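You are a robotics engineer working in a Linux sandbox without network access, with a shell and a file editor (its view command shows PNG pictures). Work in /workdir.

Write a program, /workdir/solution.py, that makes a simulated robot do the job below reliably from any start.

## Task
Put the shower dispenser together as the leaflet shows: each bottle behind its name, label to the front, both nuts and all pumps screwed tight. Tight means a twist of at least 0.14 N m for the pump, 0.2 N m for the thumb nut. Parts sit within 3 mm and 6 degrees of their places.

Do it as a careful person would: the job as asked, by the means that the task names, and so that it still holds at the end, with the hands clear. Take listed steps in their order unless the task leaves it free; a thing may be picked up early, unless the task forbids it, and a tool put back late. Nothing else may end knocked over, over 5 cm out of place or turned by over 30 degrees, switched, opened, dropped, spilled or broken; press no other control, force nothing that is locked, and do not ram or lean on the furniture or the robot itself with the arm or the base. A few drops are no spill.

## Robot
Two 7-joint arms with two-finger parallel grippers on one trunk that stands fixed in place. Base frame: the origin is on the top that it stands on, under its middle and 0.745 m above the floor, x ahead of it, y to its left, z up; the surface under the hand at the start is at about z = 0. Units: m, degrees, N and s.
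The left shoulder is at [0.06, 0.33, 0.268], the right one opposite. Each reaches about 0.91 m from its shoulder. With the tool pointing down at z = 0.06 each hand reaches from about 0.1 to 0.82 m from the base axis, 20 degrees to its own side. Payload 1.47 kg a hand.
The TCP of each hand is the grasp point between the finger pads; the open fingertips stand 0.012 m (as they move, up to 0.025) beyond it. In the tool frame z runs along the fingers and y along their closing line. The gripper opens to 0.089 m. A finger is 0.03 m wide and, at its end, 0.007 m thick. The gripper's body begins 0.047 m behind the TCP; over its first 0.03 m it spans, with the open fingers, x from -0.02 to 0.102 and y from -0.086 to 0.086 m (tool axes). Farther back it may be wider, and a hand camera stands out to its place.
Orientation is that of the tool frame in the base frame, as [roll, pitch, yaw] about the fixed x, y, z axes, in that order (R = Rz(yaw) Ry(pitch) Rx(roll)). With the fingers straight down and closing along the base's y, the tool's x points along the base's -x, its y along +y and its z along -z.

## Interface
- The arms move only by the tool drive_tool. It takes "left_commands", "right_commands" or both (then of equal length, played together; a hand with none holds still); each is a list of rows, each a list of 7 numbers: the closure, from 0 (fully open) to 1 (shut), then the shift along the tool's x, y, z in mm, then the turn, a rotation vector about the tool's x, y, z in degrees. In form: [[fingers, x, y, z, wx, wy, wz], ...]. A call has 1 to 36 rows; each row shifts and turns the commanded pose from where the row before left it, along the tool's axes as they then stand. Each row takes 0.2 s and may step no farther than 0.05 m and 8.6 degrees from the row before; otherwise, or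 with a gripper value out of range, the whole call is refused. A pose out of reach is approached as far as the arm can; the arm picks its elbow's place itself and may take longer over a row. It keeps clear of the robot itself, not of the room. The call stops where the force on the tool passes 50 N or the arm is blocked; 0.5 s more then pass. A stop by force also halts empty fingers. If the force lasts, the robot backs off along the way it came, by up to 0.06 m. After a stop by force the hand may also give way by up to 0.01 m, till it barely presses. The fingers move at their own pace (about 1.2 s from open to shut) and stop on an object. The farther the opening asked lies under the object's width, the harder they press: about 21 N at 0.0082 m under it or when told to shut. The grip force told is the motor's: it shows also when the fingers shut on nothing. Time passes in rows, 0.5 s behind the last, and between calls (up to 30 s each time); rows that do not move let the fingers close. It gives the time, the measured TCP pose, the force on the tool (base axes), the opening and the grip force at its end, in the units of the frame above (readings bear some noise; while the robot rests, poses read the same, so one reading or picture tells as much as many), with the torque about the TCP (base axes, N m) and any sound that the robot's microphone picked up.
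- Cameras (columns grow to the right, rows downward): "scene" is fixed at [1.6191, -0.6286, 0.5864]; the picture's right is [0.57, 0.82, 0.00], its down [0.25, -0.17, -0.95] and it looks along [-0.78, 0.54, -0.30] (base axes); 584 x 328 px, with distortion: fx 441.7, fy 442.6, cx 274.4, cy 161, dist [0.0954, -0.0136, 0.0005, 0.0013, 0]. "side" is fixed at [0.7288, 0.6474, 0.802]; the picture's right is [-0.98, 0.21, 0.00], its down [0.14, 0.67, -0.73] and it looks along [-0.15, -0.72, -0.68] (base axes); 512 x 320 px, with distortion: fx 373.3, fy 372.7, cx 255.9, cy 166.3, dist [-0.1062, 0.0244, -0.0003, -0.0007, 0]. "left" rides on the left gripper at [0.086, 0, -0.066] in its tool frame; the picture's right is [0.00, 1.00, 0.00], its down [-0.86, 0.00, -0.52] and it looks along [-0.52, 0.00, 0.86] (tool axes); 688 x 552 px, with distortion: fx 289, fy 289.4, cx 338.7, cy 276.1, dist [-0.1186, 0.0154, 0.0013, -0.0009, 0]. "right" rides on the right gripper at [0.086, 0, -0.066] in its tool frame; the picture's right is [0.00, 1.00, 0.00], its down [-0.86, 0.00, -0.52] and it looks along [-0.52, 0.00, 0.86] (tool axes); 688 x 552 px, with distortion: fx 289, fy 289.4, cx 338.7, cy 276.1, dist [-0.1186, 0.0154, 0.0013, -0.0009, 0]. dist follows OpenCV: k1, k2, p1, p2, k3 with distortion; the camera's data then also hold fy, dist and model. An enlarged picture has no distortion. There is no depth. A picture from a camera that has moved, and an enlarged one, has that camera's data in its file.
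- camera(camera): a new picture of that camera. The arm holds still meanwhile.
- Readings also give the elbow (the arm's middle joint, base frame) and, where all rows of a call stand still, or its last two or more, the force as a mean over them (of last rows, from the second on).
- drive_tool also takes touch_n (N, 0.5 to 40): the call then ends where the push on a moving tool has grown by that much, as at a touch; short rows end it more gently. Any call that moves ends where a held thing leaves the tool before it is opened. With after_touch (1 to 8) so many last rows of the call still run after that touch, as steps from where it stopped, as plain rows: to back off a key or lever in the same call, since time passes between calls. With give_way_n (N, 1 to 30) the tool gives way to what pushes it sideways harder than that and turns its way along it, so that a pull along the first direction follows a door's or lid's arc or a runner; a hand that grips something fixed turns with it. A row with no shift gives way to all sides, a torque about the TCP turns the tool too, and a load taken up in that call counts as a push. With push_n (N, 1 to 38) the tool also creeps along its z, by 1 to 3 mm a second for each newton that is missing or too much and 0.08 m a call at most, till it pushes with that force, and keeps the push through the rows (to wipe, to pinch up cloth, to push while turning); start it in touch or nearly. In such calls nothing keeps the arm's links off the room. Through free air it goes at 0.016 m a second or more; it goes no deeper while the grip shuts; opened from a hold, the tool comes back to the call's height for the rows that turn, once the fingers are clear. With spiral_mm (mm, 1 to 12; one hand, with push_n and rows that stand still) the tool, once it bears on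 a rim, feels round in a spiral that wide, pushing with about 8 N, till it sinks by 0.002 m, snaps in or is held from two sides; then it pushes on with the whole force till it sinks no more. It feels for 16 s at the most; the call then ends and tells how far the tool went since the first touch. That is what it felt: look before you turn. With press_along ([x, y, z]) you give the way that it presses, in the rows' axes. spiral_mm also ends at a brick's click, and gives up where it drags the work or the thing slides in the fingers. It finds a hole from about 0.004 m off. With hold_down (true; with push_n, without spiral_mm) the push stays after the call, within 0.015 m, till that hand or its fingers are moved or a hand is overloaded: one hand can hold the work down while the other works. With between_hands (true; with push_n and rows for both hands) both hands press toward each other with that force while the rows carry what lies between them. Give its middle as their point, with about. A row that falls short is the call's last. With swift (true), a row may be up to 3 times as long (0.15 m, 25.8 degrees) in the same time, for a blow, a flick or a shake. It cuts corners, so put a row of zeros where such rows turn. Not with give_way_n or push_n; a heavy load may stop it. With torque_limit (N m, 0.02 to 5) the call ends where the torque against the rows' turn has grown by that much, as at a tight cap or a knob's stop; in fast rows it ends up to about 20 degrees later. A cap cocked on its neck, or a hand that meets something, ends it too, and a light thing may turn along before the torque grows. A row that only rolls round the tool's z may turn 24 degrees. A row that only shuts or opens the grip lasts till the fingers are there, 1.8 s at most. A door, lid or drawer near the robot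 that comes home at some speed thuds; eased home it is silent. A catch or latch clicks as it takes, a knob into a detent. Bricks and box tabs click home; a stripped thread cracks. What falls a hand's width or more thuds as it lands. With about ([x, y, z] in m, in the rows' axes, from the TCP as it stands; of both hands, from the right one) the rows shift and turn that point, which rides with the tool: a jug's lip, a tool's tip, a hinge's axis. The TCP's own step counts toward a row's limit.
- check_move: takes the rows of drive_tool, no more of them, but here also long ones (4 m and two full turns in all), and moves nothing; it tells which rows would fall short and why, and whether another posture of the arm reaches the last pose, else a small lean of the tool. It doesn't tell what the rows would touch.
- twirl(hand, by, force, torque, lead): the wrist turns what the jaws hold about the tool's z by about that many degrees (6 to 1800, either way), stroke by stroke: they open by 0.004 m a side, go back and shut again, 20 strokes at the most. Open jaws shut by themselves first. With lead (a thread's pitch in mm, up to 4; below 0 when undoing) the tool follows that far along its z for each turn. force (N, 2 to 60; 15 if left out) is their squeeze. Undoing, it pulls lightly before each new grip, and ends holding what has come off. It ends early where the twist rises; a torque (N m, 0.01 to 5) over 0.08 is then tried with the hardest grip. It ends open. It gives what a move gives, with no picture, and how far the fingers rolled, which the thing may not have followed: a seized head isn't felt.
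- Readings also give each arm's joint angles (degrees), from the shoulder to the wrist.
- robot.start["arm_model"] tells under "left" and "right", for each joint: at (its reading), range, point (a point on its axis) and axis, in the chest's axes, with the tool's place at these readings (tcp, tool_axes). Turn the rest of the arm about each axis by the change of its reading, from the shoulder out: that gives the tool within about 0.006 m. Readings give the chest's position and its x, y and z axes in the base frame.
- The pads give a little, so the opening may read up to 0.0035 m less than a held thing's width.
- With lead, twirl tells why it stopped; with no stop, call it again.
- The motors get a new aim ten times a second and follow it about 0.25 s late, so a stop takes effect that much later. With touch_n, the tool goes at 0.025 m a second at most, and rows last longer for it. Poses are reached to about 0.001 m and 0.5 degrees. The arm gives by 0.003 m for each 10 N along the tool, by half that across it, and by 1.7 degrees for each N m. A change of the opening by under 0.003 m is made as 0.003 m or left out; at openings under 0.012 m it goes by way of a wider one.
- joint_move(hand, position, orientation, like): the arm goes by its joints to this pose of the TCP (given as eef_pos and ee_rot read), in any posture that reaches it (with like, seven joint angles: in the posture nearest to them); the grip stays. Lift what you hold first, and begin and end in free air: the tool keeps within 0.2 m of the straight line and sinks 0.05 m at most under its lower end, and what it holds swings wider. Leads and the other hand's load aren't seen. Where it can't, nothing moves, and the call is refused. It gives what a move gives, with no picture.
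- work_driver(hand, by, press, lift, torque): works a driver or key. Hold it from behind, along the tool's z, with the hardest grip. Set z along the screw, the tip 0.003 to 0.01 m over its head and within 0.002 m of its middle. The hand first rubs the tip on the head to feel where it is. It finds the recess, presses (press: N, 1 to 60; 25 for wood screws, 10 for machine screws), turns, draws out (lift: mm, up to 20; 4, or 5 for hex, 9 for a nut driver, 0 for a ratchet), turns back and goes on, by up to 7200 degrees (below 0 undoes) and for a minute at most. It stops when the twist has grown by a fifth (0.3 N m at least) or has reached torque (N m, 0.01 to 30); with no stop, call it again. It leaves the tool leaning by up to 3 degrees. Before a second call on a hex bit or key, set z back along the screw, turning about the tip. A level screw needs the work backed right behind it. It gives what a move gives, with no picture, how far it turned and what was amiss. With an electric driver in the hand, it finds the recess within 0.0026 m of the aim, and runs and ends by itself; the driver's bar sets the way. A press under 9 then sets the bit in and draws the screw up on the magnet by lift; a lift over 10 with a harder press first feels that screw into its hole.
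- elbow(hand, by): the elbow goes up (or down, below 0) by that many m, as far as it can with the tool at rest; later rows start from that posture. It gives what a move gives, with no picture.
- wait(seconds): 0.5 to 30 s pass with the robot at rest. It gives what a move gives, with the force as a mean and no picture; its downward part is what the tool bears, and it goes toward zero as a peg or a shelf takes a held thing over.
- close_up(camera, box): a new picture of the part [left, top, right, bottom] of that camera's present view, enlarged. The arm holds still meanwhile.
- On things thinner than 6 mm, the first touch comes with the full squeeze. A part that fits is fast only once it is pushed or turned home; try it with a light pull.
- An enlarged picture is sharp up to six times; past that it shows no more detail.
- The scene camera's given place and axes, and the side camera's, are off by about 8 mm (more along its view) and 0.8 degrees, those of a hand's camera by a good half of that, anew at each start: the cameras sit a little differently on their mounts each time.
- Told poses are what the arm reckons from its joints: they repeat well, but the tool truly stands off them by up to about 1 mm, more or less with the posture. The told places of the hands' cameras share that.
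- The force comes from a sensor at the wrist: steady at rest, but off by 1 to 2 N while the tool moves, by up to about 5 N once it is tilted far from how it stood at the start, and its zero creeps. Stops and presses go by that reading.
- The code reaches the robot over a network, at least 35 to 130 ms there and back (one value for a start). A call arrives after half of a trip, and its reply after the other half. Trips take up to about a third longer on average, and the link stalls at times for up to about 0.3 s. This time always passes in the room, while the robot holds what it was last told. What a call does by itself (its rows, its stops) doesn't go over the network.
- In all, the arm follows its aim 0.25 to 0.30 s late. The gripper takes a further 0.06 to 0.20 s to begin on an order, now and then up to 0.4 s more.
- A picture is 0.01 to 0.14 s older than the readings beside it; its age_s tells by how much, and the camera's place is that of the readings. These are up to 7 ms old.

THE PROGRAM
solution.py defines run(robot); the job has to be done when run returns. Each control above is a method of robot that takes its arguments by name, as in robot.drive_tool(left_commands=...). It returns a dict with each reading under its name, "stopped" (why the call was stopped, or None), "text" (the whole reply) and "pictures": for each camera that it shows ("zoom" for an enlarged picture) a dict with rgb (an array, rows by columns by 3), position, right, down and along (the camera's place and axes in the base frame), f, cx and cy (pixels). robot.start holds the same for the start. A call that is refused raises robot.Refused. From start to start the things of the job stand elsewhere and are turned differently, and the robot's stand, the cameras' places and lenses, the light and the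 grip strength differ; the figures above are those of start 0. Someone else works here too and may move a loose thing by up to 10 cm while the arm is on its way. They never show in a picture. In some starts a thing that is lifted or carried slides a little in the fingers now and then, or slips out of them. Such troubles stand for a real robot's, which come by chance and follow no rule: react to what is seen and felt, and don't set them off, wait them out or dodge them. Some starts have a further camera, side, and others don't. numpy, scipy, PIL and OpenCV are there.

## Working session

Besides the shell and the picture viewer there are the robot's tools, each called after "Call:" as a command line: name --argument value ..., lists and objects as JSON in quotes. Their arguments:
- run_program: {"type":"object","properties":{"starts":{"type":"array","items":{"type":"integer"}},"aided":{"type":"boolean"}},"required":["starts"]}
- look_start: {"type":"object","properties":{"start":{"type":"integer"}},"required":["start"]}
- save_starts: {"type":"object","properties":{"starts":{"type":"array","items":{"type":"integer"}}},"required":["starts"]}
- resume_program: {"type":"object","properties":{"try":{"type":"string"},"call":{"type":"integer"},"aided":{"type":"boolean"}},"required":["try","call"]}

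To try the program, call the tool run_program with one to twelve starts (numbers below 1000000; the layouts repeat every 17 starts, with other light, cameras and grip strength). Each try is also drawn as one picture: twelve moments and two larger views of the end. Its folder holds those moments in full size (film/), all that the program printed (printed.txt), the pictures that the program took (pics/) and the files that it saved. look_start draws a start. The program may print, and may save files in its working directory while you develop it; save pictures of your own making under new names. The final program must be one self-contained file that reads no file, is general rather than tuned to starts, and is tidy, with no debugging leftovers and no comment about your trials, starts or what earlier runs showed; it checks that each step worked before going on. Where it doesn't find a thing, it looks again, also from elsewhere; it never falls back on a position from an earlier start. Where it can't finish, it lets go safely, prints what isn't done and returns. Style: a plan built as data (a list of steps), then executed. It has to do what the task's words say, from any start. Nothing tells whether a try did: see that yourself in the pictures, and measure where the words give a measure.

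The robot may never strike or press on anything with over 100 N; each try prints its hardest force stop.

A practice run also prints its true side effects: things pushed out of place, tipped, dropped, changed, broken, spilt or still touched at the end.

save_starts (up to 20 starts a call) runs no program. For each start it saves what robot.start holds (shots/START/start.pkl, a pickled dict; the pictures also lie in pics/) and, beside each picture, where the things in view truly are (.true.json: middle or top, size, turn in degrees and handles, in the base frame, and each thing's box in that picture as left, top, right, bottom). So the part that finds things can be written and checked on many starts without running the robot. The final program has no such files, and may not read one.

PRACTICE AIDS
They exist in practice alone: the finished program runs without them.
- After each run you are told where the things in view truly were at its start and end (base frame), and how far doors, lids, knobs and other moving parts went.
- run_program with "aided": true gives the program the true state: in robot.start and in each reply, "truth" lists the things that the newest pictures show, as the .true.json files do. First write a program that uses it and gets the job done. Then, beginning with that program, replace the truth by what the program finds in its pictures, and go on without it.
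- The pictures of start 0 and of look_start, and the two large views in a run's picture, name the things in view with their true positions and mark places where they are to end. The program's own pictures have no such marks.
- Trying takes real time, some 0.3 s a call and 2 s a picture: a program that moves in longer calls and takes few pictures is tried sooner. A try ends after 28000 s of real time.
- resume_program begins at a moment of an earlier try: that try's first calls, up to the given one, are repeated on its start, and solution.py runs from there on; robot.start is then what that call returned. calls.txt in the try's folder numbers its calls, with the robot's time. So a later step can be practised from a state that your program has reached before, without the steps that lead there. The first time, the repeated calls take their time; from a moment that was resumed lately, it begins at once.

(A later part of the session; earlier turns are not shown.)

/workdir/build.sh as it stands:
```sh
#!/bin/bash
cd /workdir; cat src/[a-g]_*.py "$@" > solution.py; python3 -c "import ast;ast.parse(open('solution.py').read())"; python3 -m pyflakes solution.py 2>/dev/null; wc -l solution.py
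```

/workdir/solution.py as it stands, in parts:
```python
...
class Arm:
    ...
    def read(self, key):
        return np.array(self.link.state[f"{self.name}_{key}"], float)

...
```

```bash
cd /workdir && cat src/c_space.py src/d_sight.py
```

```text
# ---------------------------------------------------------------- free space

def block(low, high, spacing=0.01):
    """Points over the faces of a box."""
    axes = [np.linspace(a, b, max(2, int(np.ceil(abs(b - a) / spacing)) + 1)) for a, b in zip(low, high)]
    points = np.array(list(product(*axes)))
    return points[(np.isclose(points, low) | np.isclose(points, high)).any(axis=1)]


def ring(radius, z, count=24):
    angle = np.linspace(0, 2 * np.pi, count, endpoint=False)
    return np.c_[radius * np.cos(angle), radius * np.sin(angle), np.full(count, z)]


def hand_pieces(opening):
    """The fingers, their links and the hand's body, as clouds of points in the tool frame."""
    inner, tip = opening / 2, fingertip_reach(opening)
    knuckle = np.array([0, np.interp(opening, [0, 0.045, 0.089], [0.055, 0.071, 0.087]),
                        np.interp(opening, [0, 0.045, 0.089], [-0.041, -0.047, -0.069])])
    link = np.linspace([0, inner + 0.016, tip - 0.042], knuckle, 9)
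    root = np.linspace([0, inner + 0.003, tip - 0.042], [0, 0.015, -0.06], 9)
    finger = [np.vstack([block((-0.016, inner, tip - 0.04), (0.016, inner + 0.007, tip)),
                         block((-0.010, inner + 0.007, tip - 0.04), (0.010, inner + 0.013, tip - 0.01))]),
              np.vstack([bar + (x, 0, 0) for bar in (link, root) for x in np.linspace(-0.011, 0.011, 5)])]
    round_slice = np.sign(ring(1, 0, 32)) * np.abs(ring(1, 0, 32)) ** 0.6
    body = [round_slice * (np.interp(z, [-0.145, -0.047], [0.036, 0.024]), 0.051, 0) + (0, 0, z)
            for z in np.linspace(-0.145, -0.047, 8)]
    return [*finger, *[piece * (1, -1, 1) for piece in finger],
            np.vstack([*body, block((-0.02, -0.04, -0.048), (0.02, 0.04, -0.047), 0.006)])]


def hand_points(opening):
    """The outline of the hand, with its plug, camera and wrist."""
    return np.vstack([*hand_pieces(opening),
                      block((-0.056, -0.018, -0.119), (-0.033, 0.018, -0.081), 0.013),
                      block((0.074, -0.014, -0.097), (0.109, 0.014, -0.062), 0.007),
                      np.linspace((0.036, 0, -0.118), (0.08, 0, -0.087), 6),
                      ring(0.052, -0.16), ring(0.05, -0.20), ring(0.06, -0.24), ring(0.07, -0.30)])


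def fingertips(opening):
    sides = [side * (opening / 2 + thickness) for side in (-1, 1) for thickness in (0, 0.007)]
    return np.array([(x, y, fingertip_reach(opening)) for x, y in product((-0.015, 0, 0.015), sides)])


class Box:
    def __init__(self, frame, low, high):
        low, high = np.array(low, float), np.array(high, float)
        middle = frame @ pose((low + high) / 2)
        self.into, self.half = inverse(middle), (high - low) / 2
        extent = np.abs(middle[:3, :3]) @ self.half
        self.low, self.high = middle[:3, 3] - extent, middle[:3, 3] + extent

    def distance(self, points):
        beyond = np.abs(apply(self.into, points)) - self.half
        return np.linalg.norm(np.maximum(beyond, 0), axis=1) + np.minimum(beyond.max(axis=1), 0)


def clearance(points, boxes, enough=0.02):
    """The least distance from the points to the boxes, below zero where one is inside."""
    low, high = points.min(axis=0) - enough, points.max(axis=0) + enough
    near = [box for box in boxes if (box.low < high).all() and (box.high > low).all()]
    return min([enough] + [float(box.distance(points).min()) for box in near])


SOLIDS = {
    "bottle": [((-BOTTLE_HALF, -BOTTLE_HALF, 0), (BOTTLE_HALF, BOTTLE_HALF, BOTTLE_SHOULDER)),
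               ((-NECK_RADIUS, -NECK_RADIUS, BOTTLE_SHOULDER), (NECK_RADIUS, NECK_RADIUS, BOTTLE_TOP))],
    "bar": [((-BAR_HALF[0], -BAR_HALF[1], 0), (BAR_HALF[0], BAR_HALF[1], BAR_THICK))],
    "nut": [((-0.011, -0.011, 0), (0.011, 0.011, NUT_HEIGHT))],
    "pump": [((-0.015, -0.015, 0), (0.015, 0.015, COLLAR_HEIGHT)),
             ((-0.011, -0.011, COLLAR_HEIGHT), (0.011, 0.011, PUMP_TOP)),
             ((0, -0.004, 0.032), (NOZZLE_REACH, 0.004, 0.038)),
             ((-0.003, -0.003, -TUBE_LENGTH), (0.003, 0.003, 0))],
    "holder": [((-BASE_HALF[0], -BASE_HALF[1], 0), (BASE_HALF[0], BASE_HALF[1], BASE_TOP)),
               ((-POCKET_HALF, -0.101, 0), (POCKET_HALF, 0.101, POCKET_TOP)),
               *[((-POST_RADIUS, y - POST_RADIUS, 0), (POST_RADIUS, y + POST_RADIUS, POST_TOP)) for y in POST_YS],
               *[((-0.003, y - 0.003, 0), (0.003, y + 0.003, STUD_TOP)) for y in POST_YS]],
    "bar rest": [((-0.026, y - 0.007, -BAR_REST), (0.026, y + 0.007, 0)) for y in (-0.035, 0.035)],
    "rack": [((-RACK_HALF, RACK_ENDS[0], RACK_SHELF - 0.006), (RACK_HALF, RACK_ENDS[1], RACK_TOP)),
             *[((-RACK_HALF, y - 0.006 * (y > 0), 0), (RACK_HALF, y + 0.006 * (y < 0), RACK_TOP)) for y in RACK_ENDS]],
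}


def solids(kind, frame):
    return [Box(frame, low, high) for low, high in SOLIDS[kind]]


def outline(kind):
    return np.vstack([block(low, high, 0.015) for low, high in SOLIDS[kind]])


# ---------------------------------------------------------------- what things look like

def drum(radius, low, high):
    return np.vstack([ring(radius, low), ring(radius, high)])


def brick(low, high, rounding=0.0):
    corners = np.array(list(product(*zip(np.add(low, rounding), np.subtract(high, rounding)))))
    ball = np.array([way for way in product((-1, 0, 1), repeat=3) if any(way)], float)
    ball *= rounding / np.linalg.norm(ball, axis=1, keepdims=True)
    return np.unique((corners[:, None] + ball).reshape(-1, 3).round(6), axis=0)


def along(loop, spacing):
    """Evenly spaced points round a loop, and its direction at each."""
    sides = np.roll(loop, -1, axis=0) - loop
    lengths = np.linalg.norm(sides, axis=1) + 1e-12
    ends = np.cumsum(lengths)
    marks = (np.arange(max(8, ends[-1] // spacing)) + 0.5) / max(8, ends[-1] // spacing) * ends[-1]
    side = np.searchsorted(ends, marks)
    ways = sides[side] / lengths[side, None]
    return loop[side] + ways * (marks - ends[side] + lengths[side])[:, None], ways


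class Shape:
    """Convex pieces that make the silhouette, and rims: flat loops, each running anticlockwise
    round what has its colour. Glossy faces, given as planes, mirror their surroundings at a slant."""

    def __init__(self, pieces, rims=(), silhouette=True, glossy=()):
        self.pieces, self.rims, self.silhouette, self.glossy = pieces, rims, silhouette, np.reshape(glossy, (-1, 4))
        faces = [np.unique(ConvexHull(piece).equations.round(6), axis=0) for piece in pieces]
        self.planes, self.firsts = np.vstack(faces), np.cumsum([0] + [len(face) for face in faces[:-1]])

    def blocks(self, eye, points, limit):
        """Whether the rays from the eye through the points enter the shape before this share of the way."""
        gap = -(self.planes[:, :3] @ eye + self.planes[:, 3]) - 0.0005
        rate = (points - eye) @ self.planes[:, :3].T + 1e-12
        enter = np.maximum.reduceat(np.where(rate < 0, gap / rate, 0), self.firsts, axis=1)
        leave = np.minimum.reduceat(np.where(rate > 0, gap / rate, limit), self.firsts, axis=1)
        return (enter < np.minimum(leave, limit)).any(axis=1)

    def edges(self, seen_from):
        """Points, directions and colour of the edges that show, given the shape's pose in a camera's frame."""
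        eye = inverse(seen_from)[:3, 3]
        spacing = max(norm(eye) / 80, 0.0015)
        slant = (self.glossy[:, :3] @ eye + self.glossy[:, 3]) / norm(eye)
        mirrors = self.glossy[(slant > -0.02) & (slant < 0.2)]
        for piece in self.pieces if self.silhouette else ():
            local = apply(seen_from, piece)
            if local[:, 2].min() > 0.01:
                flat = (local[:, :2] / local[:, 2:]).astype(np.float32)
                points, ways = along(piece[cv2.convexHull(flat, clockwise=True, returnPoints=False)[:, 0]], spacing)
                keep = ~self.blocks(eye, points, 9) & (points @ mirrors[:, :3].T + mirrors[:, 3] < -0.0052).all(axis=1)
                yield points[keep], ways[keep], None
        for rim in self.rims:
            way = eye - rim.loop.mean(axis=0)
            if way @ rim.facing > 0.2 * norm(way):
                points, ways = along(rim.loop, spacing)
                keep = ~self.blocks(eye, points, 0.99)
                yield points[keep], ways[keep], rim.colour


@dataclass(frozen=True)
class Rim:
    loop: np.ndarray
    facing: tuple = (0, 0, 1)
    colour: str = None


LABEL = np.array([(BOTTLE_HALF, y, z) for y, z in ((-0.019, 0.039), (0.019, 0.039), (0.019, 0.094), (-0.019, 0.094))])
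BAR_FACE = np.array([(x, y, 1) for x, y in ((-1, -1), (1, -1), (1, 1), (-1, 1))]) * (*BAR_HALF, BAR_THICK)
BAR_HOLES = [ring(0.014, BAR_THICK) + (0, y, 0) for y in POCKET_YS] + [ring(0.0036, BAR_THICK) + (0, y, 0) for y in POST_YS]
NECK = drum(NECK_RADIUS, BOTTLE_SHOULDER, BOTTLE_TOP)
MOUTH = Rim(ring(MOUTH_RADIUS, BOTTLE_TOP), colour="dark")
PUMP_BODY = Shape([drum(COLLAR_RADIUS, 0, COLLAR_HEIGHT), drum(0.005, COLLAR_HEIGHT, 0.026),
                   drum(HEAD_RADIUS, 0.026, PUMP_TOP)])

SHAPES = {
    "holder": Shape([brick((-BASE_HALF[0], -BASE_HALF[1], 0), (*BASE_HALF, BASE_TOP), 0.002),
                     *[brick((-POCKET_HALF, y - POCKET_HALF, 0), (POCKET_HALF, y + POCKET_HALF, POCKET_TOP))
                       for y in POCKET_YS]]),
    "rack": Shape([*[brick((-RACK_HALF, RACK_ENDS[0], z - 0.006), (RACK_HALF, RACK_ENDS[1], z))
                     for z in (RACK_SHELF, RACK_TOP)], *[brick(*wall) for wall in SOLIDS["rack"][1:]]]),
    "neck": Shape([NECK], [MOUTH]),
    "bottle": Shape([brick((-BOTTLE_HALF, -BOTTLE_HALF, 0), (BOTTLE_HALF, BOTTLE_HALF, BOTTLE_SHOULDER), 0.0048), NECK],
                    [MOUTH, Rim(LABEL, (1, 0, 0), "pale")],
                    glossy=[(x, y, 0, -BOTTLE_HALF) for x, y in ((1, 0), (-1, 0), (0, 1), (0, -1))]),
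    "bar": Shape([brick((-BAR_HALF[0], -BAR_HALF[1], 0), (*BAR_HALF, BAR_THICK))],
                 [Rim(BAR_FACE), *[Rim(hole[::-1]) for hole in BAR_HOLES]], silhouette=False),
    "nut": Shape([drum(NUT_RADIUS, 0.005, NUT_HEIGHT), drum(0.007, 0, 0.005)],
                 [Rim(ring(0.003, NUT_HEIGHT), colour="dark"), Rim(ring(0.003, 0)[::-1], (0, 0, -1), "dark")]),
    "pump": Shape([*PUMP_BODY.pieces, brick((0, -0.004, 0.032), (NOZZLE_REACH, 0.004, 0.038), 0.001)]),
}

# Hues as (red - green, green - blue) over brightness, in light that makes the work board grey.
HUES = {"orange": (0.63, 0.55), "green": (-0.56, 0.32), "blue": (-0.33, -0.58), "brass": (0.27, 0.72)}


@dataclass(eq=False)
class Part:
    name: str
    kind: str
    colour: str
    frame: np.ndarray = None
    last_seen: np.ndarray = None
    home: np.ndarray = None
    screwed: float = 0.0


class Lens:
    """How a hand camera truly sits on its mount, and how it renders the work board's colour."""

    def __init__(self):
        self.frame = np.eye(4)
        self.board = np.array([133.0, 120.0, 100.0])


class View:
    """One picture of a hand camera."""

    def __init__(self, picture, arm):
        self.rgb = cv2.GaussianBlur(picture["rgb"].astype(np.float32), (0, 0), 0.7)
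        self.offset, self.lens = arm.offset, arm.lens
        axes = Rotation.from_matrix(np.array([picture["right"], picture["down"], picture["along"]]).T)
        self.told = pose(picture["position"], axes.as_rotvec(degrees=True))
        self.focal = np.array([picture["f"], picture.get("fy", picture["f"])])
        self.centre = np.array([picture["cx"], picture["cy"]])
        self.distortion = picture.get("dist", [0] * 5)
        self.hand = [apply(inverse(self.offset.frame @ self.told) @ arm.tool, piece) for piece in hand_pieces(arm.opening)]
        self.maps, self.clear = {}, self.beside_hand()

    def renew(self):
        """Take up what has been learnt about the lens."""
        self.maps, self.clear = {}, self.beside_hand()

    @property
    def frame(self):
        return self.offset.frame @ self.told @ self.lens.frame

    def project(self, local):
        """Pixels of points in the camera's frame; those beside or behind it land far outside."""
        depth = np.maximum(local[..., 2], np.hypot(local[..., 0], local[..., 1]) / 2.2 + 1e-9)
        x, y = local[..., 0] / depth, local[..., 1] / depth
        k1, k2, p1, p2, k3 = self.distortion
        r = x * x + y * y
        gain = 1 + r * (k1 + r * (k2 + r * k3))
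        bent = [x * gain + 2 * p1 * x * y + p2 * (r + 2 * x * x), y * gain + p1 * (r + 2 * y * y) + 2 * p2 * x * y]
        return np.where(depth[..., None] > local[..., 2:], -1000, np.stack(bent, -1) * self.focal + self.centre)

    def pixels(self, points):
        return self.project(apply(inverse(self.frame), points))

    def beside_hand(self):
        """An image that is 1 where the hand does not hide the scene."""
        clear = np.zeros(self.rgb.shape[:2], np.float32)
        clear[3:-3, 3:-3] = 1
        for piece in self.hand:
            pixels = self.project(apply(inverse(self.lens.frame), piece))
            pixels = pixels[pixels[:, 0] > -1000]
            if len(pixels) > 2:
                cv2.fillConvexPoly(clear, cv2.convexHull(pixels.astype(np.int32)), 0)
        return cv2.erode(clear, np.ones((5, 5)))

    def map(self, colour):
        """An image that is about 1 where the picture has this colour and lower elsewhere."""
        if colour not in self.maps:
            red, green, blue = cv2.split(self.rgb / self.lens.board.astype(np.float32))
            level = (red + green + blue) / 3 + 0.05
            warm, yellow = (red - green) / level, (green - blue) / level
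            if colour in HUES:
                image = 1 - np.hypot(warm - HUES[colour][0], yellow - HUES[colour][1]) / 0.6
            elif colour == "black":
                image = 1.35 * (1 - np.minimum(level, 1.5)) - 1.5 * np.maximum(np.hypot(warm, yellow + 0.07) - 0.15, 0)
            elif colour == "steel":
                image = 0.3 + 0.5 * level - 4 * np.minimum(np.hypot(warm + 0.06, yellow + 0.16), 0.3)
            elif colour == "pale":
                image = 1 - np.hypot(warm + 0.03, yellow + 0.08) / 0.6 + 0.7 * np.minimum(level - 1, 0)
            else:
                image = -np.log(level + 0.2)
            self.maps[colour] = image.astype(np.float32)
        return self.maps[colour]


def sample(image, pixels):
    """Values of an image at any array of pixels; 0 outside it."""
    flat = np.ascontiguousarray(pixels, np.float32).reshape(-1, 2)
    grid = np.resize(flat, (len(flat) // 1000 + 1, 1000, 2)) if len(flat) else np.zeros((1, 1, 2), np.float32)
    values = cv2.remap(image, grid, None, cv2.INTER_LINEAR).reshape(-1, *image.shape[2:])
    return values[:len(flat)].reshape(*pixels.shape[:-1], *image.shape[2:])


def in_sight(view, points, others):
    """Which points are in the picture and hidden neither by the hand nor by other parts."""
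    seen = sample(view.clear, view.pixels(points)) > 0.99
    for other in others:
        into = inverse(other.frame)
        seen[seen] = ~SHAPES[other.kind].blocks(apply(into, view.frame[:3, 3]), apply(into, points[seen]), 0.995)
    return seen


# ---------------------------------------------------------------- fitting shapes to pictures

def steepest(fall, steps, near, width):
    """For each row, the place and height of the best peak of fall that is close to near."""
    peaks = (fall[:, 1:-1] >= fall[:, :-2]) & (fall[:, 1:-1] > fall[:, 2:])
    best = np.argmax(fall[:, 1:-1] * peaks / (1 + ((steps[1:-1] - near) / width) ** 2), axis=1)
    before, peak, after = (fall[np.arange(len(best)), best + k] for k in range(3))
    place = steps[1 + best] + 0.25 * np.clip((after - before) / (2 * peak - before - after + 1e-6), -1, 1)
    return place, peak * peaks[np.arange(len(best)), best]


def find_edges(view, pixels, normals, colour, reach):
    """How far out along the normals the colour ends, and how sure that is."""
    def across(offsets):
        return pixels[:, None] + normals[:, None] * offsets[..., None]

    steps = np.arange(-reach - 1, reach + 1.1, 0.5)
    clear = sample(view.clear, across(steps)) > 0.99
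    fall = sample(view.map(colour), across(steps - 1)) - sample(view.map(colour), across(steps + 1))
    rough, contrast = steepest(fall * clear, steps, 0, reach)
    close = np.arange(-2, 2.1, 0.5)
    change = sample(view.rgb, across(rough[:, None] + close - 0.7)) - sample(view.rgb, across(rough[:, None] + close + 0.7))
    fine, sharp = steepest((change * change[:, 3:6].sum(axis=1, keepdims=True)).sum(axis=2), close, 0, 2)
    return rough + fine * (sharp > 0), np.clip(contrast / 0.2 - 0.25, 0, 1) * np.where(sharp > 0, 1, 0.3)


class Edges:
    """Points on the edges that a part should show in a view, and how far off the picture has them."""

    def __init__(self, view, part, others, reach):
        seen_from = inverse(view.frame) @ part.frame
        others = [other for other in others if other is not part]
        found = [np.zeros((0, 9))]
        for points, ways, colour in SHAPES[part.kind].edges(seen_from):
            keep = in_sight(view, apply(part.frame, points), others)
            points, ways = points[keep], ways[keep]
            pixels = view.project(apply(seen_from, points))
            normals = (view.project(apply(seen_from, points + 1e-4 * ways)) - pixels) @ [[0, 1], [-1, 0]]
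            normals /= np.linalg.norm(normals, axis=1, keepdims=True) + 1e-12
            found.append(np.column_stack([points, pixels, normals,
                                          *find_edges(view, pixels, normals, colour or part.colour, reach)]))
        found = np.vstack(found)
        self.points, self.pixels, self.normals = found[:, :3], found[:, 3:5], found[:, 5:7]
        self.miss, self.weight = found[:, 7], found[:, 8]
        local = apply(seen_from, self.points)
        slope = np.stack([((view.project(local + 1e-5 * axis) - self.pixels) * self.normals).sum(axis=1) / 1e-5
                          for axis in np.eye(3)], axis=1)
        own = slope @ seen_from[:3, :3]
        by_part = np.hstack([rate @ part.frame[:3, :3].T for rate in (own, np.radians(np.cross(self.points, own)))])
        self.rates = {part: by_part, view.offset: -by_part, view.lens: -np.c_[slope, np.radians(np.cross(local, slope))]}

    def slopes(self, body):
        """How far the points move in the picture as the body is shifted and turned."""
        return self.rates.get(body, np.zeros((len(self.points), 6)))


def poses(positions, turns):
    out = np.tile(np.eye(4), (len(turns), 1, 1))
    out[:, :3, :3], out[:, :3, 3] = Rotation.from_rotvec(turns, degrees=True).as_matrix(), positions
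    return out


def at_each(frames, points):
    return points @ frames[:, :3, :3].swapaxes(1, 2) + frames[:, None, :3, 3]


def nudged(frame, changes):
    """The frame, shifted and turned on the spot by each of the changes."""
    return poses(frame[:3, 3] + changes[:, :3], changes[:, 3:]) @ pose(-frame[:3, 3]) @ frame


def fit(views, spreads, others=(), reaches=(8, 5, 3, 2, 2)):
    """Move parts, lenses and offsets, each by about its spread (three shifts, three turns, in the base's axes) at
    most, until the parts' edges lie on those in the views. Gives for each part the share of its edges that do."""
    bodies = list(spreads)
    parts = [body for body in bodies if isinstance(body, Part)]
    starts, scale = [body.frame for body in bodies], np.concatenate([spreads[body] for body in bodies]) + 1e-9
    for reach in reaches:
        edges = {(view, part): Edges(view, part, others, reach) for view, part in product(views, parts)}
        slopes = np.vstack([np.hstack([edge.slopes(body) for body in bodies]) for edge in edges.values()]) * scale
        miss, weight = (np.concatenate([getattr(edge, key) for edge in edges.values()]) for key in ("miss", "weight"))
        strayed = np.concatenate([np.r_[(body.frame - start)[:3, 3], turn_of(body.frame @ inverse(start))]
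                                  for start, body in zip(starts, bodies)]) / scale * (scale > 1e-8)
        step = np.zeros(len(scale))
        for _ in range(6):
            trust = 0.3 * weight / (1 + ((miss - slopes @ step) / (0.25 * reach)) ** 2)
            step = np.linalg.solve(slopes.T @ (slopes * trust[:, None]) + np.eye(len(scale)),
                                   slopes.T @ (trust * miss) - strayed)
        for body, change in zip(bodies, (step * scale).reshape(-1, 6)):
            body.frame = nudged(body.frame, change[None])[0]
    matched = {part: np.concatenate([edges[view, part].weight * (np.abs(edges[view, part].miss) < 1.3) for view in views])
               for part in parts}
    return {part: float(shares.sum() / (len(shares) + 3)) for part, shares in matched.items()}


# ---------------------------------------------------------------- searching

def pairs(xs, ys, z):
    return np.array([(x, y, z) for x, y in product(xs, ys)])


# For each kind: points inside it, which show its colour from every side, and points round it.
PROBES = {
    "holder": (pairs((-0.036, 0, 0.036), np.linspace(-0.13, 0.13, 7), 0.01),
               np.vstack([pairs((-0.065, 0.065), np.linspace(-0.13, 0.13, 5), 0),
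                          pairs((-0.035, -0.02, 0.02, 0.035), (-0.16, 0.16), 0)])),
    "bottle": (np.vstack([block((-0.021, -0.021, 0.005), (0.021, 0.021, 0.1), 0.035), ring(0.009, 0.127, 8)]),
               np.vstack([ring(0.046, 0.02, 8), ring(0.046, 0.09, 8), ring(0.024, 0.13, 8)])),
    "bar": (np.vstack([pairs((-0.018, 0.018), np.linspace(-0.13, 0.13, 8), 0.005),
                       pairs((0,), (-0.1, -0.035, 0.035, 0.1), 0.005)]),
            np.vstack([pairs((-0.032, 0.032), np.linspace(-0.13, 0.13, 5), 0.005),
                       pairs((-0.005, 0.005), (-0.148, *POCKET_YS, 0.148), 0.005)])),
    "nut": (np.vstack([ring(0.009, 0.007, 6), ring(0.009, 0.014, 6)]), ring(0.02, 0.01, 10)),
    "pump": (np.vstack([ring(0.013, 0.003, 6), ring(0.013, 0.013, 6), ring(0.008, 0.037, 6),
                        pairs(np.linspace(0.016, 0.03, 6), (0,), 0.035)]),
             np.vstack([ring(0.025, 0.008, 8), ring(0.02, 0.035, 8)[1:], ring(0.01, -0.012, 4)])),
}
HEARTS = {"holder": (0, 0, 0.01), "bottle": (0, 0, 0.06), "bar": (0, 0.035, 0.005), "nut": (0, 0, 0.009),
          "pump": (0, 0, 0.015)}


def coloured(views, colour, points, others=()):
    """For each point, the share of the views in which it lies on this colour."""
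    hits, looks = 0, 0.4
    for view in views:
        pixels = view.pixels(points)
        seen = in_sight(view, points, others) if others else sample(view.clear, pixels)
        hits, looks = hits + seen * np.clip(sample(view.map(colour), pixels) / 0.3 - 1.2, 0, 1), looks + seen
    return hits / looks


def likeness(views, part, frames, others=()):
    """For each pose, how well the part's colour fills its shape and no more than that."""
    scores = []
    for batch in np.array_split(frames, len(frames) // 5000 + 1):
        inside, outside = (coloured(views, part.colour, at_each(batch, probes), others) for probes in PROBES[part.kind])
        scores.append(inside.mean(axis=1) - 0.6 * outside.mean(axis=1))
    return np.concatenate(scores)


def candidates(views, part, spots, turns, spread, count):
    """The likeliest poses of a part that has its heart near one of the spots and about one of the turns."""
    centred = inverse(pose(HEARTS[part.kind]))
    shares = coloured(views, part.colour, spots)
    spots = spots[np.argsort(-shares)[:min(np.count_nonzero(shares > 0.3), 60000 // len(turns))]]
    frames = poses(np.repeat(spots, len(turns), axis=0), np.tile(turns, (len(spots), 1)))
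    scores = likeness(views, part, frames @ centred) if len(frames) else np.zeros(0)
    chance, found = np.random.default_rng(0), []
    while len(found) < count and scores.max(initial=0) > 0.15:
        best = frames[np.argmax(scores)]
        alike = np.einsum("nij,ij->n", frames[:, :3, :3], best[:3, :3]) > 2.2
        scores[(np.linalg.norm(frames[:, :3, 3] - best[:3, 3], axis=1) < 0.025) & alike] = 0
        for shrink in (1, 0.7, 0.5, 0.35, 0.25):
            changes = chance.normal(size=(150, 6)) * spread * shrink
            likeliest = np.argsort(-likeness(views, part, nudged(best, changes) @ centred))[:10]
            best = nudged(best, changes[likeliest].mean(axis=0, keepdims=True))[0]
        found.append(best @ centred)
    return found
```

```bash
cd /workdir && cat src/e_bench.py
```

```text
# ---------------------------------------------------------------- where everything is

BOTTLES = {"shampoo bottle": "orange", "shower gel bottle": "green", "hand soap bottle": "blue"}
NUTS = ("thumb nut 1", "thumb nut 2")
PUMPS = ("pump 1", "pump 2", "pump 3")

LEVEL = (0.01, 0.01, 0.0005, 0, 0, 8)
STANDING = (0.01, 0.01, 0.003, 0, 0, 8)
FREE = (0.01, 0.01, 0.01, 8, 8, 8)
ON_MOUNT = (0.005, 0.005, 0.005, 0.5, 0.5, 0.5)
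RECKONED = (0.001, 0.001, 0, 0, 0, 0)
IN_FINGERS = (0.0015, 0.0015, 0.006, 1.5, 1.5, 1.5)

LYING = (0.01, 0.01, 0.002, 2, 2, 8)
SETTLED = (0.002, 0.002, 0.0005, 1, 1, 3)
ZOOMS = {"bottle": 1, "bar": 1, "nut": 3, "pump": 2}


def yaws(step, span=360, spin=0, tip=0):
    """Rotation vectors of a part that is spun about its axis, tipped over, and turned to each yaw."""
    angles = [(yaw, tip, spin) for yaw in range(0, span, step)]
    return Rotation.from_euler("ZYZ", angles, degrees=True).as_rotvec(degrees=True)


# The ways in which each kind comes to rest, the proper one first: its heart's height over the board, and its turns.
NUT_TIPS = {0: 0.009, 180: 0.007, 90: NUT_RADIUS, 42: 0.0114}
RESTS = {
    "bottle": [(0.06, yaws(15, 90)), (BOTTLE_HALF, yaws(15, tip=90))],
    "bar": [(BAR_REST + 0.005, yaws(5, 180)), (0.005, yaws(5, 180))],
    "nut": [(height, yaws(30 if tip % 180 else 360, tip=tip)) for tip, height in NUT_TIPS.items()],
    "pump": [(RACK_TOP + 0.015, yaws(20)), (0.016, yaws(20, spin=60, tip=90)), (0.016, yaws(20, spin=-60, tip=90))],
}


def upside_down(height):
    return pose((0, 0, height), (180, 0, 0))


def heart(part):
    return apply(part.frame, HEARTS[part.kind])


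def fallen(part):
    return part.kind != "bar" and tilt(part.frame) > 25


def overturned(part):
    return part.kind == "nut" and tilt(part.frame) > 135


def nut_on_end(part):
    return part.kind == "nut" and abs(part.frame[2, 2]) > 0.9


def underside(kind, frame):
    """The height of a part's lowest point."""
    tube_end = [ring(TUBE_RADIUS, -TUBE_LENGTH)] * (kind == "pump")
    return apply(frame, np.vstack(SHAPES[kind].pieces + tube_end))[:, 2].min()


def resting(kind, frame):
    """A pose of the same attitude that has the part's heart over the origin and its lowest point at its height."""
    return pose(-np.r_[apply(frame, HEARTS[kind])[:2], underside(kind, frame)]) @ frame


def freedom_of(part):
    """How a fit may move a part that is taken to be at rest."""
    if part.kind == "nut" and abs(underside("nut", part.frame) - BOARD_TOP) < 0.001:
        return LEVEL
    return LYING if tilt(part.frame) > 2 else STANDING


def cameras_of(views):
    """What a fit may change in the places of the cameras that took these views."""
    return {body: spread for view in views for body, spread in ((view.lens, ON_MOUNT), (view.offset, RECKONED))}


def nut_at_rest(frame):
    """The nearest pose in which a nut can lie on the board."""
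    tip = min(NUT_TIPS, key=lambda tip: abs(tip - tilt(frame)))
    spot = np.r_[apply(frame, HEARTS["nut"])[:2], BOARD_TOP]
    return upright(spot, bearing(frame[:3, 2])) @ resting("nut", pose(turn=(0, tip, 0)))


def push_from(frame):
    """The level shift that takes the tube of a pump in this pose right through under the rack."""
    return pose(frame[:3, 2] * (-0.068, -0.068, 0))


def turn_to_nozzle(pump, views):
    """Spin a pump's frame to where the views show something narrow and black stand out from its body."""
    spins, shown = poses(np.zeros(3), yaws(5)), 0
    probes = at_each(spins, pairs(np.linspace(0.018, 0.03, 4), (-0.01, 0, 0.01), 0.035)).reshape(-1, 3)
    for view in views:
        beside = ~PUMP_BODY.blocks(apply(inverse(pump.frame), view.frame[:3, 3]), probes, 9)
        shown += beside * (coloured([view], pump.colour, apply(pump.frame, probes)) - 0.2)
    pump.frame = pump.frame @ spins[np.argmax(shown.reshape(len(spins), -1, 3).sum(axis=1) @ (-0.3, 1, -0.3))]


class Bench:
    """What is known of the holder and the parts; a part that is lost has no frame."""

    def __init__(self):
        self.holder = Part("holder", "holder", "black")
        self.rack = Part("rack", "rack", "wood")
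        self.parts = {name: Part(name, "bottle", colour) for name, colour in BOTTLES.items()}
        self.parts["locking bar"] = Part("locking bar", "bar", "steel")
        self.parts.update({name: Part(name, "nut", "brass") for name in NUTS})
        self.parts.update({name: Part(name, "pump", "black") for name in PUMPS})
        self.pockets, self.fitted, self.fixtures = {}, set(), []
        self.leaflet_ridge, self.holder_in_doubt = None, False

    @property
    def known(self):
        return [part for part in (self.holder, *self.parts.values()) if part.frame is not None]

    @property
    def scene(self):
        return self.known + [self.rack] * (self.rack.frame is not None)

    def obstacles(self, without=None):
        if not self.fixtures:
            return [Box(np.eye(4), (-1, -1, -0.1), (1, 1, 0.27))]
        return self.fixtures + [box for part in self.scene if part is not without for box in solids(part.kind, part.frame)]

    def spot_holder(self, views):
        """The holder's rough pose, front and back not told apart, or None."""
        spots = pairs(np.arange(0.15, 0.85, 0.015), np.arange(-0.6, 0.6, 0.015), BOARD_TOP + HEARTS["holder"][2])
        best, found = 0.45, None
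        for frame in candidates(views, self.holder, spots, yaws(10, 180), (0.008, 0.008, 0, 0, 0, 5), 4):
            for view in views:
                trial = replace(self.holder, frame=frame)
                match = fit([view], {trial: LEVEL}, reaches=(10, 8, 5, 3))[trial]
                match *= in_sight(view, apply(trial.frame, PROBES["holder"][0]), []).mean()
                if match > best:
                    best, found = match, trial.frame
        return found

    def calibrate(self, views):
        """Learn each camera's colours and true place from the holder, and read its name plates."""
        board = apply(self.holder.frame, pairs((-0.075, -0.065, 0.065, 0.08, 0.095), np.linspace(-0.13, 0.13, 27), 0))
        for lens in {view.lens for view in views}:
            lens.board = np.median(np.vstack([sample(view.rgb, view.pixels(board))[in_sight(view, board, [])]
                                              for view in views if view.lens is lens] + [lens.board]), axis=0)
        return self.align(views) > 0.7 and self.read_plates(views)

    def align(self, views):
        """Fit the holder and the cameras to the views together; gives the share of its edges that match."""
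        for reaches in ((12, 8, 5), (4, 3, 2, 2)):
            match = fit(views, {self.holder: LEVEL, **cameras_of(views)}, reaches=reaches)
            for view in views:
                view.renew()
        return match[self.holder]

    def read_plates(self, views):
        """The name plates mark the holder's front, and each has the colour of its bottle."""
        readings = []
        for frame in (self.holder.frame, self.holder.frame @ pose(turn=(0, 0, 180))):
            facing = [view for view in views if apply(inverse(frame), view.frame[:3, 3])[0] > 0.06]
            plates = [apply(frame, block((0.0315, y - 0.024, 0.018), (0.0315, y + 0.024, 0.026), 0.004)) for y in POCKET_YS]
            for names in permutations(BOTTLES) if facing else ():
                shown = [max(sample(view.map(BOTTLES[name]), view.pixels(plate)).mean() for view in facing)
                         for name, plate in zip(names, plates)]
                readings.append((np.mean(shown), frame, names))
        shown, frame, names = max(readings, key=lambda reading: reading[0], default=(-1, None, None))
        if shown < 0.1:
            return False
        self.holder.frame, self.pockets = frame, dict(zip(names, POCKET_YS))
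        self.fixtures = [Box(frame, (-1, -1, -0.1), (1, 1, -BOARD_TOP)), Box(frame, (-0.1, -0.36, -0.1), (0.19, 0.36, 0)),
                         Box(frame, (-0.5, -0.27, 0), (-0.125, 0.4, 0.20)), Box(frame, (-0.5, -0.27, 0), (-0.19, 0.4, 0.28))]
        self.leaflet_ridge = Box(frame, (-0.33, -0.19, 0), (-0.26, 0.34, 0.256))
        return True

    def spots(self, part, heights):
        """Places where the part's heart may be, away from other things of its colour."""
        step = 0.012 if part.kind == "bottle" else 0.006
        grid = np.meshgrid(np.arange(-0.2, 0.28, step), np.arange(-0.5, 0.5, step), heights)
        spots = apply(self.holder.frame, np.stack(grid, axis=-1).reshape(-1, 3))
        for other in self.known:
            if other is not part and other.colour == part.colour:
                for box in solids(other.kind, other.frame):
                    spots = spots[box.distance(spots) > 0.01]
        return spots

    def best_fit(self, part, views, frames, sure, spread=None):
        """Fit the part from each of the poses; gives how well the best one does, and where it ends."""
        best = (0, None)
        for frame in frames:
            trial = replace(part, frame=frame)
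            if part.kind == "bar" and tilt(frame) > 90:
                trial.frame = frame @ upside_down(BAR_THICK)
            if part.kind == "bottle":
                self.turn_to_label(trial, views)
            freedom = {trial: spread or freedom_of(trial)}
            if part.kind == "pump":
                fit(views, freedom, self.scene, reaches=(8, 5))
                turn_to_nozzle(trial, views)
            score = fit(views, freedom, self.scene)[trial]
            if score > sure - 0.5 and not any(other.kind == part.kind and norm(heart(other) - heart(trial)) < 0.015
                                              for other in self.known):
                best = max(best, (score + likeness(views, trial, trial.frame[None], self.scene)[0], trial.frame),
                           key=lambda result: result[0])
        return best

    def find(self, part, views, hints=(), any_rest=False, sure=1.05):
        """Search the views for a part that stands or, if allowed for, has fallen; tells whether it was found."""
        part.frame, frames = None, list(hints)
        if not views:
            return False
        spread = (0.005, 0.005, 0, 0, 0, 3 if part.kind == "bar" else 10)
        for height, turns in RESTS[part.kind][:None if any_rest else 1]:
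            frames += candidates(views, part, self.spots(part, height), turns, spread, 3)
        score, frame = self.best_fit(part, views, frames, sure)
        if any_rest:
            frames = [frame] * (frame is not None)
            if score < 1.5:
                spots, turns = self.spots(part, np.arange(0, 0.16, 0.008)), Rotation.random(500, random_state=0)
                frames += candidates(views, part, spots, turns.as_rotvec(degrees=True), (0.005,) * 3 + (12,) * 3, 8)
            askew = self.best_fit(part, views, frames, sure, FREE)
            if part.kind == "nut" and askew[0] and -0.004 < underside("nut", askew[1]) - BOARD_TOP < 0.009:
                askew = self.best_fit(part, views, [nut_at_rest(askew[1])], sure)
            if askew[0] > score + 0.05:
                score, frame = askew
        part.frame = frame if score > sure else None
        return score > sure

    def turn_to_label(self, bottle, views):
        """Turn a bottle's frame to the face that bears the label; tells whether that face is sure."""
        faces, marks = [bottle.frame @ pose(turn=(0, 0, angle)) for angle in (0, 90, 180, 270)], []
        others = [other for other in self.known if other.name != bottle.name]
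        for face in faces:
            label = apply(face, block((BOTTLE_HALF, -0.012, 0.045), (BOTTLE_HALF, 0.012, 0.075), 0.008))
            total, weight = 0, 0
            for view in views:
                way, seen = view.frame[:3, 3] - label.mean(axis=0), in_sight(view, label, others)
                slant = way @ face[:3, 0] / norm(way)
                if slant > 0.22 and seen.mean() > 0.5:
                    pale, own = (sample(view.map(colour), view.pixels(label[seen])) for colour in ("pale", bottle.colour))
                    total, weight = total + np.median(pale - own) * slant ** 2, weight + slant ** 2
            marks.append(total / weight if weight else np.nan)
        second, first = np.argsort(np.nan_to_num(marks, nan=0.3))[-2:]
        bottle.frame = faces[first]
        return marks[first] > 0.5 or (np.isnan(marks[first]) and marks[second] < 0.1)

    def settle(self, views):
        """Fit the cameras and everything found to all the views at once, and note where the parts are kept."""
        spreads = {part: LEVEL if part.kind != "pump" else STANDING for part in self.known}
        fit(views, {**spreads, **cameras_of(views)}, self.known, reaches=(3, 2, 2))
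        for names, axis in ((NUTS, 1), (PUMPS, 0)):
            frames = sorted((self.parts[name].frame for name in names),
                            key=lambda frame: (inverse(self.holder.frame) @ frame)[axis, 3])
            for name, frame in zip(names, frames):
                self.parts[name].frame = frame
        for part in self.parts.values():
            part.home = part.frame
        first, _, last = (self.parts[name].frame[:3, 3] for name in PUMPS)
        self.rack.frame = upright((first + last) / 2 - UP * RACK_TOP, bearing(last - first) + 90)
        self.fixtures += solids("bar rest", self.parts["locking bar"].home)

    def lose(self, part, where=None):
        part.last_seen, part.frame = part.frame if where is None else where, None
        self.fitted.discard(part)

    def recheck(self, part, views, spread=None):
        """Fit a part afresh from where it should be; gives the share of its edges that match."""
        trial, others = replace(part), [other for other in self.scene if other is not part]
        match = fit(views, {trial: spread or (LEVEL if tilt(part.frame) < 2 else SETTLED)}, others)[trial]
        part.frame = trial.frame if match > 0.35 else part.frame
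        return match

    def disturbed(self, part, views):
        """The loose parts round this one that the views do not show where they were."""
        return [other for other in self.known[1:] if other is not part and other not in self.fitted
                and norm((heart(other) - heart(part))[:2]) < 0.16 and self.recheck(other, views) < 0.4]

    def move_holder(self, frame):
        for part in self.fitted:
            part.frame = frame @ inverse(self.holder.frame) @ part.frame
        self.holder.frame = frame

    def follow_holder(self, views):
        """Take up a small shift of the holder, as these views see it."""
        trial, parts = replace(self.holder), self.known[1:]
        match = fit(views, {trial: (0.002, 0.002, 0.0003, 0, 0, 0.4)}, parts, reaches=(5, 3, 2))[trial]
        if match > 0.6:
            self.move_holder(trial.frame)
        elif match < 0.45 and sum(len(Edges(view, trial, parts, 2).points) for view in views) > 40:
            self.holder_in_doubt = True
            raise Setback("the holder is not where it was seen")

    def regain_holder(self, views):
        """Find the holder again after it has been moved."""
        for frame in (self.holder.frame, self.spot_holder(views)):
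            if frame is None:
                continue
            if abs(wrap(heading(frame) - heading(self.holder.frame))) > 90:
                frame = frame @ pose(turn=(0, 0, 180))
            trial, before = replace(self.holder, frame=frame), self.holder.frame
            self.move_holder(frame)
            self.holder_in_doubt = fit(views, {trial: LEVEL}, self.known[1:])[trial] < 0.65
            self.move_holder(before if self.holder_in_doubt else trial.frame)
            if not self.holder_in_doubt:
                return
        raise Setback("the holder is not to be found")

    def in_fingers(self, part, view, tool):
        """Fit a held part, which may have slid along the fingers."""
        trials = [replace(part, frame=pose(tool[:3, 2] * slide) @ part.frame)
                  for slide in (0, 0.003, -0.003, 0.006, 0.009, 0.012)]
        matches = [fit([view], {trial: IN_FINGERS}, reaches=(8, 6, 4, 3, 2))[trial] for trial in trials]
        best = int(np.argmax(np.array(matches) - 0.01 * np.arange(len(trials))))
        if matches[best] > 0.45:
            part.frame = trials[best].frame

    def bottle_under(self, pump):
        pocket = POCKET_YS[PUMPS.index(pump.name)]
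        return next(self.parts[name] for name, y in self.pockets.items() if y == pocket)

    def follow_neck(self, pump, view):
        """A bottle has some play in its pocket, so see where the neck for this pump is."""
        bottle = self.bottle_under(pump)
        neck = replace(bottle, kind="neck")
        others = [other for other in self.known if other is not bottle]
        if fit([view], {neck: (0.002, 0.002, 0.0005, 0, 0, 0)}, others, reaches=(6, 4, 3, 2))[neck] > 0.5:
            bottle.frame = neck.frame

    def goal(self, part):
        """Where a part belongs; for a nut or a pump, where it rests on the start of its thread."""
        holder = self.holder.frame
        if part.kind == "bottle":
            return holder @ pose((0, self.pockets[part.name], BASE_TOP))
        if part.kind == "bar":
            return holder @ pose((0, 0, POST_TOP))
        thread = THREADS[part.kind]
        if part.kind == "nut":
            return holder @ pose((0, POST_YS[NUTS.index(part.name)], POST_TOP + BAR_THICK + thread.depth))
        seat = apply(self.bottle_under(part).frame, (0, 0, COLLAR_SEAT + thread.depth))
        return upright(seat, heading(holder) + wrap(thread.travel + 4))

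    def in_place(self, part):
        miss = inverse(self.goal(part)) @ part.frame
        depth = THREADS[part.kind].depth if part.kind in THREADS else 0
        turn = wrap(2 * heading(miss)) / 2 if part.kind == "bar" else heading(miss)
        return (norm(miss[:2, 3]) < 0.004 and -depth - 0.003 < miss[2, 3] < 0.003 and tilt(miss) < 5
                and (abs(turn) < 8 or part.kind == "nut" or part.screwed > 0))

    def screwed_down(self, part):
        height = part.frame[2, 3] - self.goal(part)[2, 3] + THREADS[part.kind].depth
        return self.in_place(part) and height < 0.0025

    def under_rack(self, part):
        if part.kind != "nut" or self.rack.frame is None:
            return False
        x, y, z = apply(inverse(self.rack.frame), heart(part))
        return abs(x) < RACK_HALF + NUT_RADIUS and RACK_ENDS[0] < y < RACK_ENDS[1] and z < RACK_SHELF

    def pushing_places(self, pump, nut):
        """Poses of a nearly level pump whose tube, just outside the rack, points at the nut under it."""
        x, y, _ = apply(inverse(self.rack.frame), heart(nut))
        self.lose(nut)
        boxes, places = self.obstacles(without=pump), []
        for side, slant, spin in product((1, -1), (0, 20, -20, 40, -40), (0, 180)):
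            way = (RACK_HALF + 0.008 - side * x) / np.cos(np.radians(slant))
            tip = self.rack.frame @ upright((x, y, 0.009), slant + 90 - 90 * side) @ pose((way, 0, 0), (0, 77, 0))
            start = tip @ upright((0, 0, TUBE_LENGTH), spin)
            points = np.vstack([apply(frame, outline("pump")) for frame in (start, push_from(start) @ start)])
            places += [start] * (clearance(points, boxes) > 0.002)
        return places

    def free_spots(self, part):
        """Bare places on the board, the nearest to the part first."""
        spots = apply(self.holder.frame, pairs(np.arange(-0.05, 0.16, 0.04), np.arange(-0.32, 0.22, 0.04), 0))
        boxes = self.obstacles(without=part)
        room = np.array(list(product(*[np.linspace(-0.04, 0.04, 5)] * 2, (0.008, 0.015, 0.03, 0.06, 0.1))))
        spots = [spot for spot in spots if clearance(room + spot, boxes) > 0.005]
        return [pose(spot) for spot in sorted(spots, key=lambda spot: norm(spot - heart(part)))]

    def next_places(self, part):
        """Where the part is to go next: to its goal or, if it has fallen, somewhere to stand."""
        if not fallen(part):
            return [self.goal(part)]
        return [self.goal(part), part.home] if part.kind == "pump" else self.free_spots(part)[:3]

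    def resting_places(self, part):
        """Poses that have room for the part in the attitude in which it rests now."""
        if part.kind in ("bar", "pump") and not fallen(part):
            return [part.home]
        boxes, places = self.obstacles(without=part), []
        for spot, turn in product(self.free_spots(part), (0,) if nut_on_end(part) else range(0, 360, 30)):
            frame = spot @ pose(turn=(0, 0, turn)) @ resting(part.kind, part.frame)
            points = apply(frame, outline(part.kind))
            points[:, 2] = np.maximum(points[:, 2], BOARD_TOP + 0.02)
            places += [frame] * (clearance(points, boxes) > 0.012)
        return places
```

```bash
cd /workdir && ./build.sh dev_log.py && python -c "import ast;ast.parse(open('solution.py').read())" && cat dev_log.py | head -60
```

```text
2082 solution.py


# ==== dev only
import json as _json, traceback as _tb, time as _time, sys as _sys, pickle as _pk
_count = [0]; _truth = [None]; _job = [None]
_act = Link.act
def _callers():
    f = _sys._getframe(2); out = []
    while f:
        if f.f_code.co_name not in ("look", "_logged", "run", "act", "wrapped"): out.append(f.f_code.co_name)
        if len(out) == 2: break
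        f = f.f_back
    return "<".join(out)
def _logged(self, control, **arguments):
    _count[0] += 1
    log = open("log.txt", "a")
    try:
        r = _act(self, control, **arguments)
    except Setback as s:
        print(_count[0], control, "REFUSED", s, file=log); raise
    h = arguments.get("hand") or arguments.get("camera") or ("left" if "left_commands" in arguments else "right")
    if r.get("pictures"):
        tag = _callers(); _truth[0] = r.get("truth")
        b = _job[0].bench
        with open("truth.jsonl", "a") as f:
            f.write(_json.dumps({"call": _count[0], "tag": tag, "cams": list(r["pictures"]), "cam": h, "truth": r.get("truth"),
                "state": {k: v for k, v in self.state.items() if k.startswith(h)},
                "lens": {a.name: [a.lens.frame, a.lens.board, a.offset.frame] for a in _job[0].hands.arms},
                "parts": {p.name: p.frame for p in b.known}, "pockets": b.pockets}, default=lambda o: np.asarray(o).tolist()) + "\n")
        print(_count[0], control, h, tag, file=log)
    elif h + "_eef_pos" in r:
        ex = [x for x in r["text"].split("\n") if not x.startswith(("t:", "left_", "right_", "chest", "left joints", "right joints"))]
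        rows = arguments.get(h + "_commands", [])
        opts = {k: (np.round(np.array(v, float), 2).tolist()) for k, v in arguments.items() if not k.endswith("_commands") and k not in ("hand", "position", "orientation", "like")}
        print(_count[0], "%.0f" % r.get("t", 0), h[0], control[:5], len(rows), opts or "", r[h + "_eef_pos"], r[h + "_ee_rot"], "F", r[h + "_contact_force"], "M", r[h + "_moment"],
              "op", r[h + "_opening"], r[h + "_finger_force"], "j", [round(x) for x in r[h + "_joint angles"]][::2], " | ".join(ex), file=log)
        if "leant" in r["text"] or "thud" in r["text"] or "crack" in r["text"]: print("NOTE", " | ".join(ex)[:150])
    return r
Link.act = _logged
_print = print
def print(*a, **k):
    if "file" not in k:
        _print(*a, file=open("log.txt", "a"))
        a = (f"[{_count[0]}]",) + a
    _print(*a, **k)
def _note(*a): _print("  #", *a, file=open("log.txt", "a"))
def _d(a, b):
    d = inverse(a) @ b; return np.round(np.r_[d[:3, 3] * 1000, turn_of(d)], 1).tolist()
_fit = fit; _last = [None]
def fit(*a, **k):
    r = _fit(*a, **k); _last[0] = {p.name: round(m, 2) for p, m in r.items()}; return r
def _wrap(cls, name, part_of):
    inner = getattr(cls, name)
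    def wrapped(self, *a, **k):
        p = part_of(self, a); before = p.frame
        try: r = inner(self, *a, **k)
        except Setback: _note(name, p.name, "SETBACK", _last[0]); raise
        _note(name, p.name, r if r is None or isinstance(r, (bool, np.bool_)) else round(r, 2), _last[0],
              _d(before, p.frame) if before is not None and p.frame is not None else None if p.frame is None else ("at", _d(self.holder.frame, p.frame)))
        return r
```

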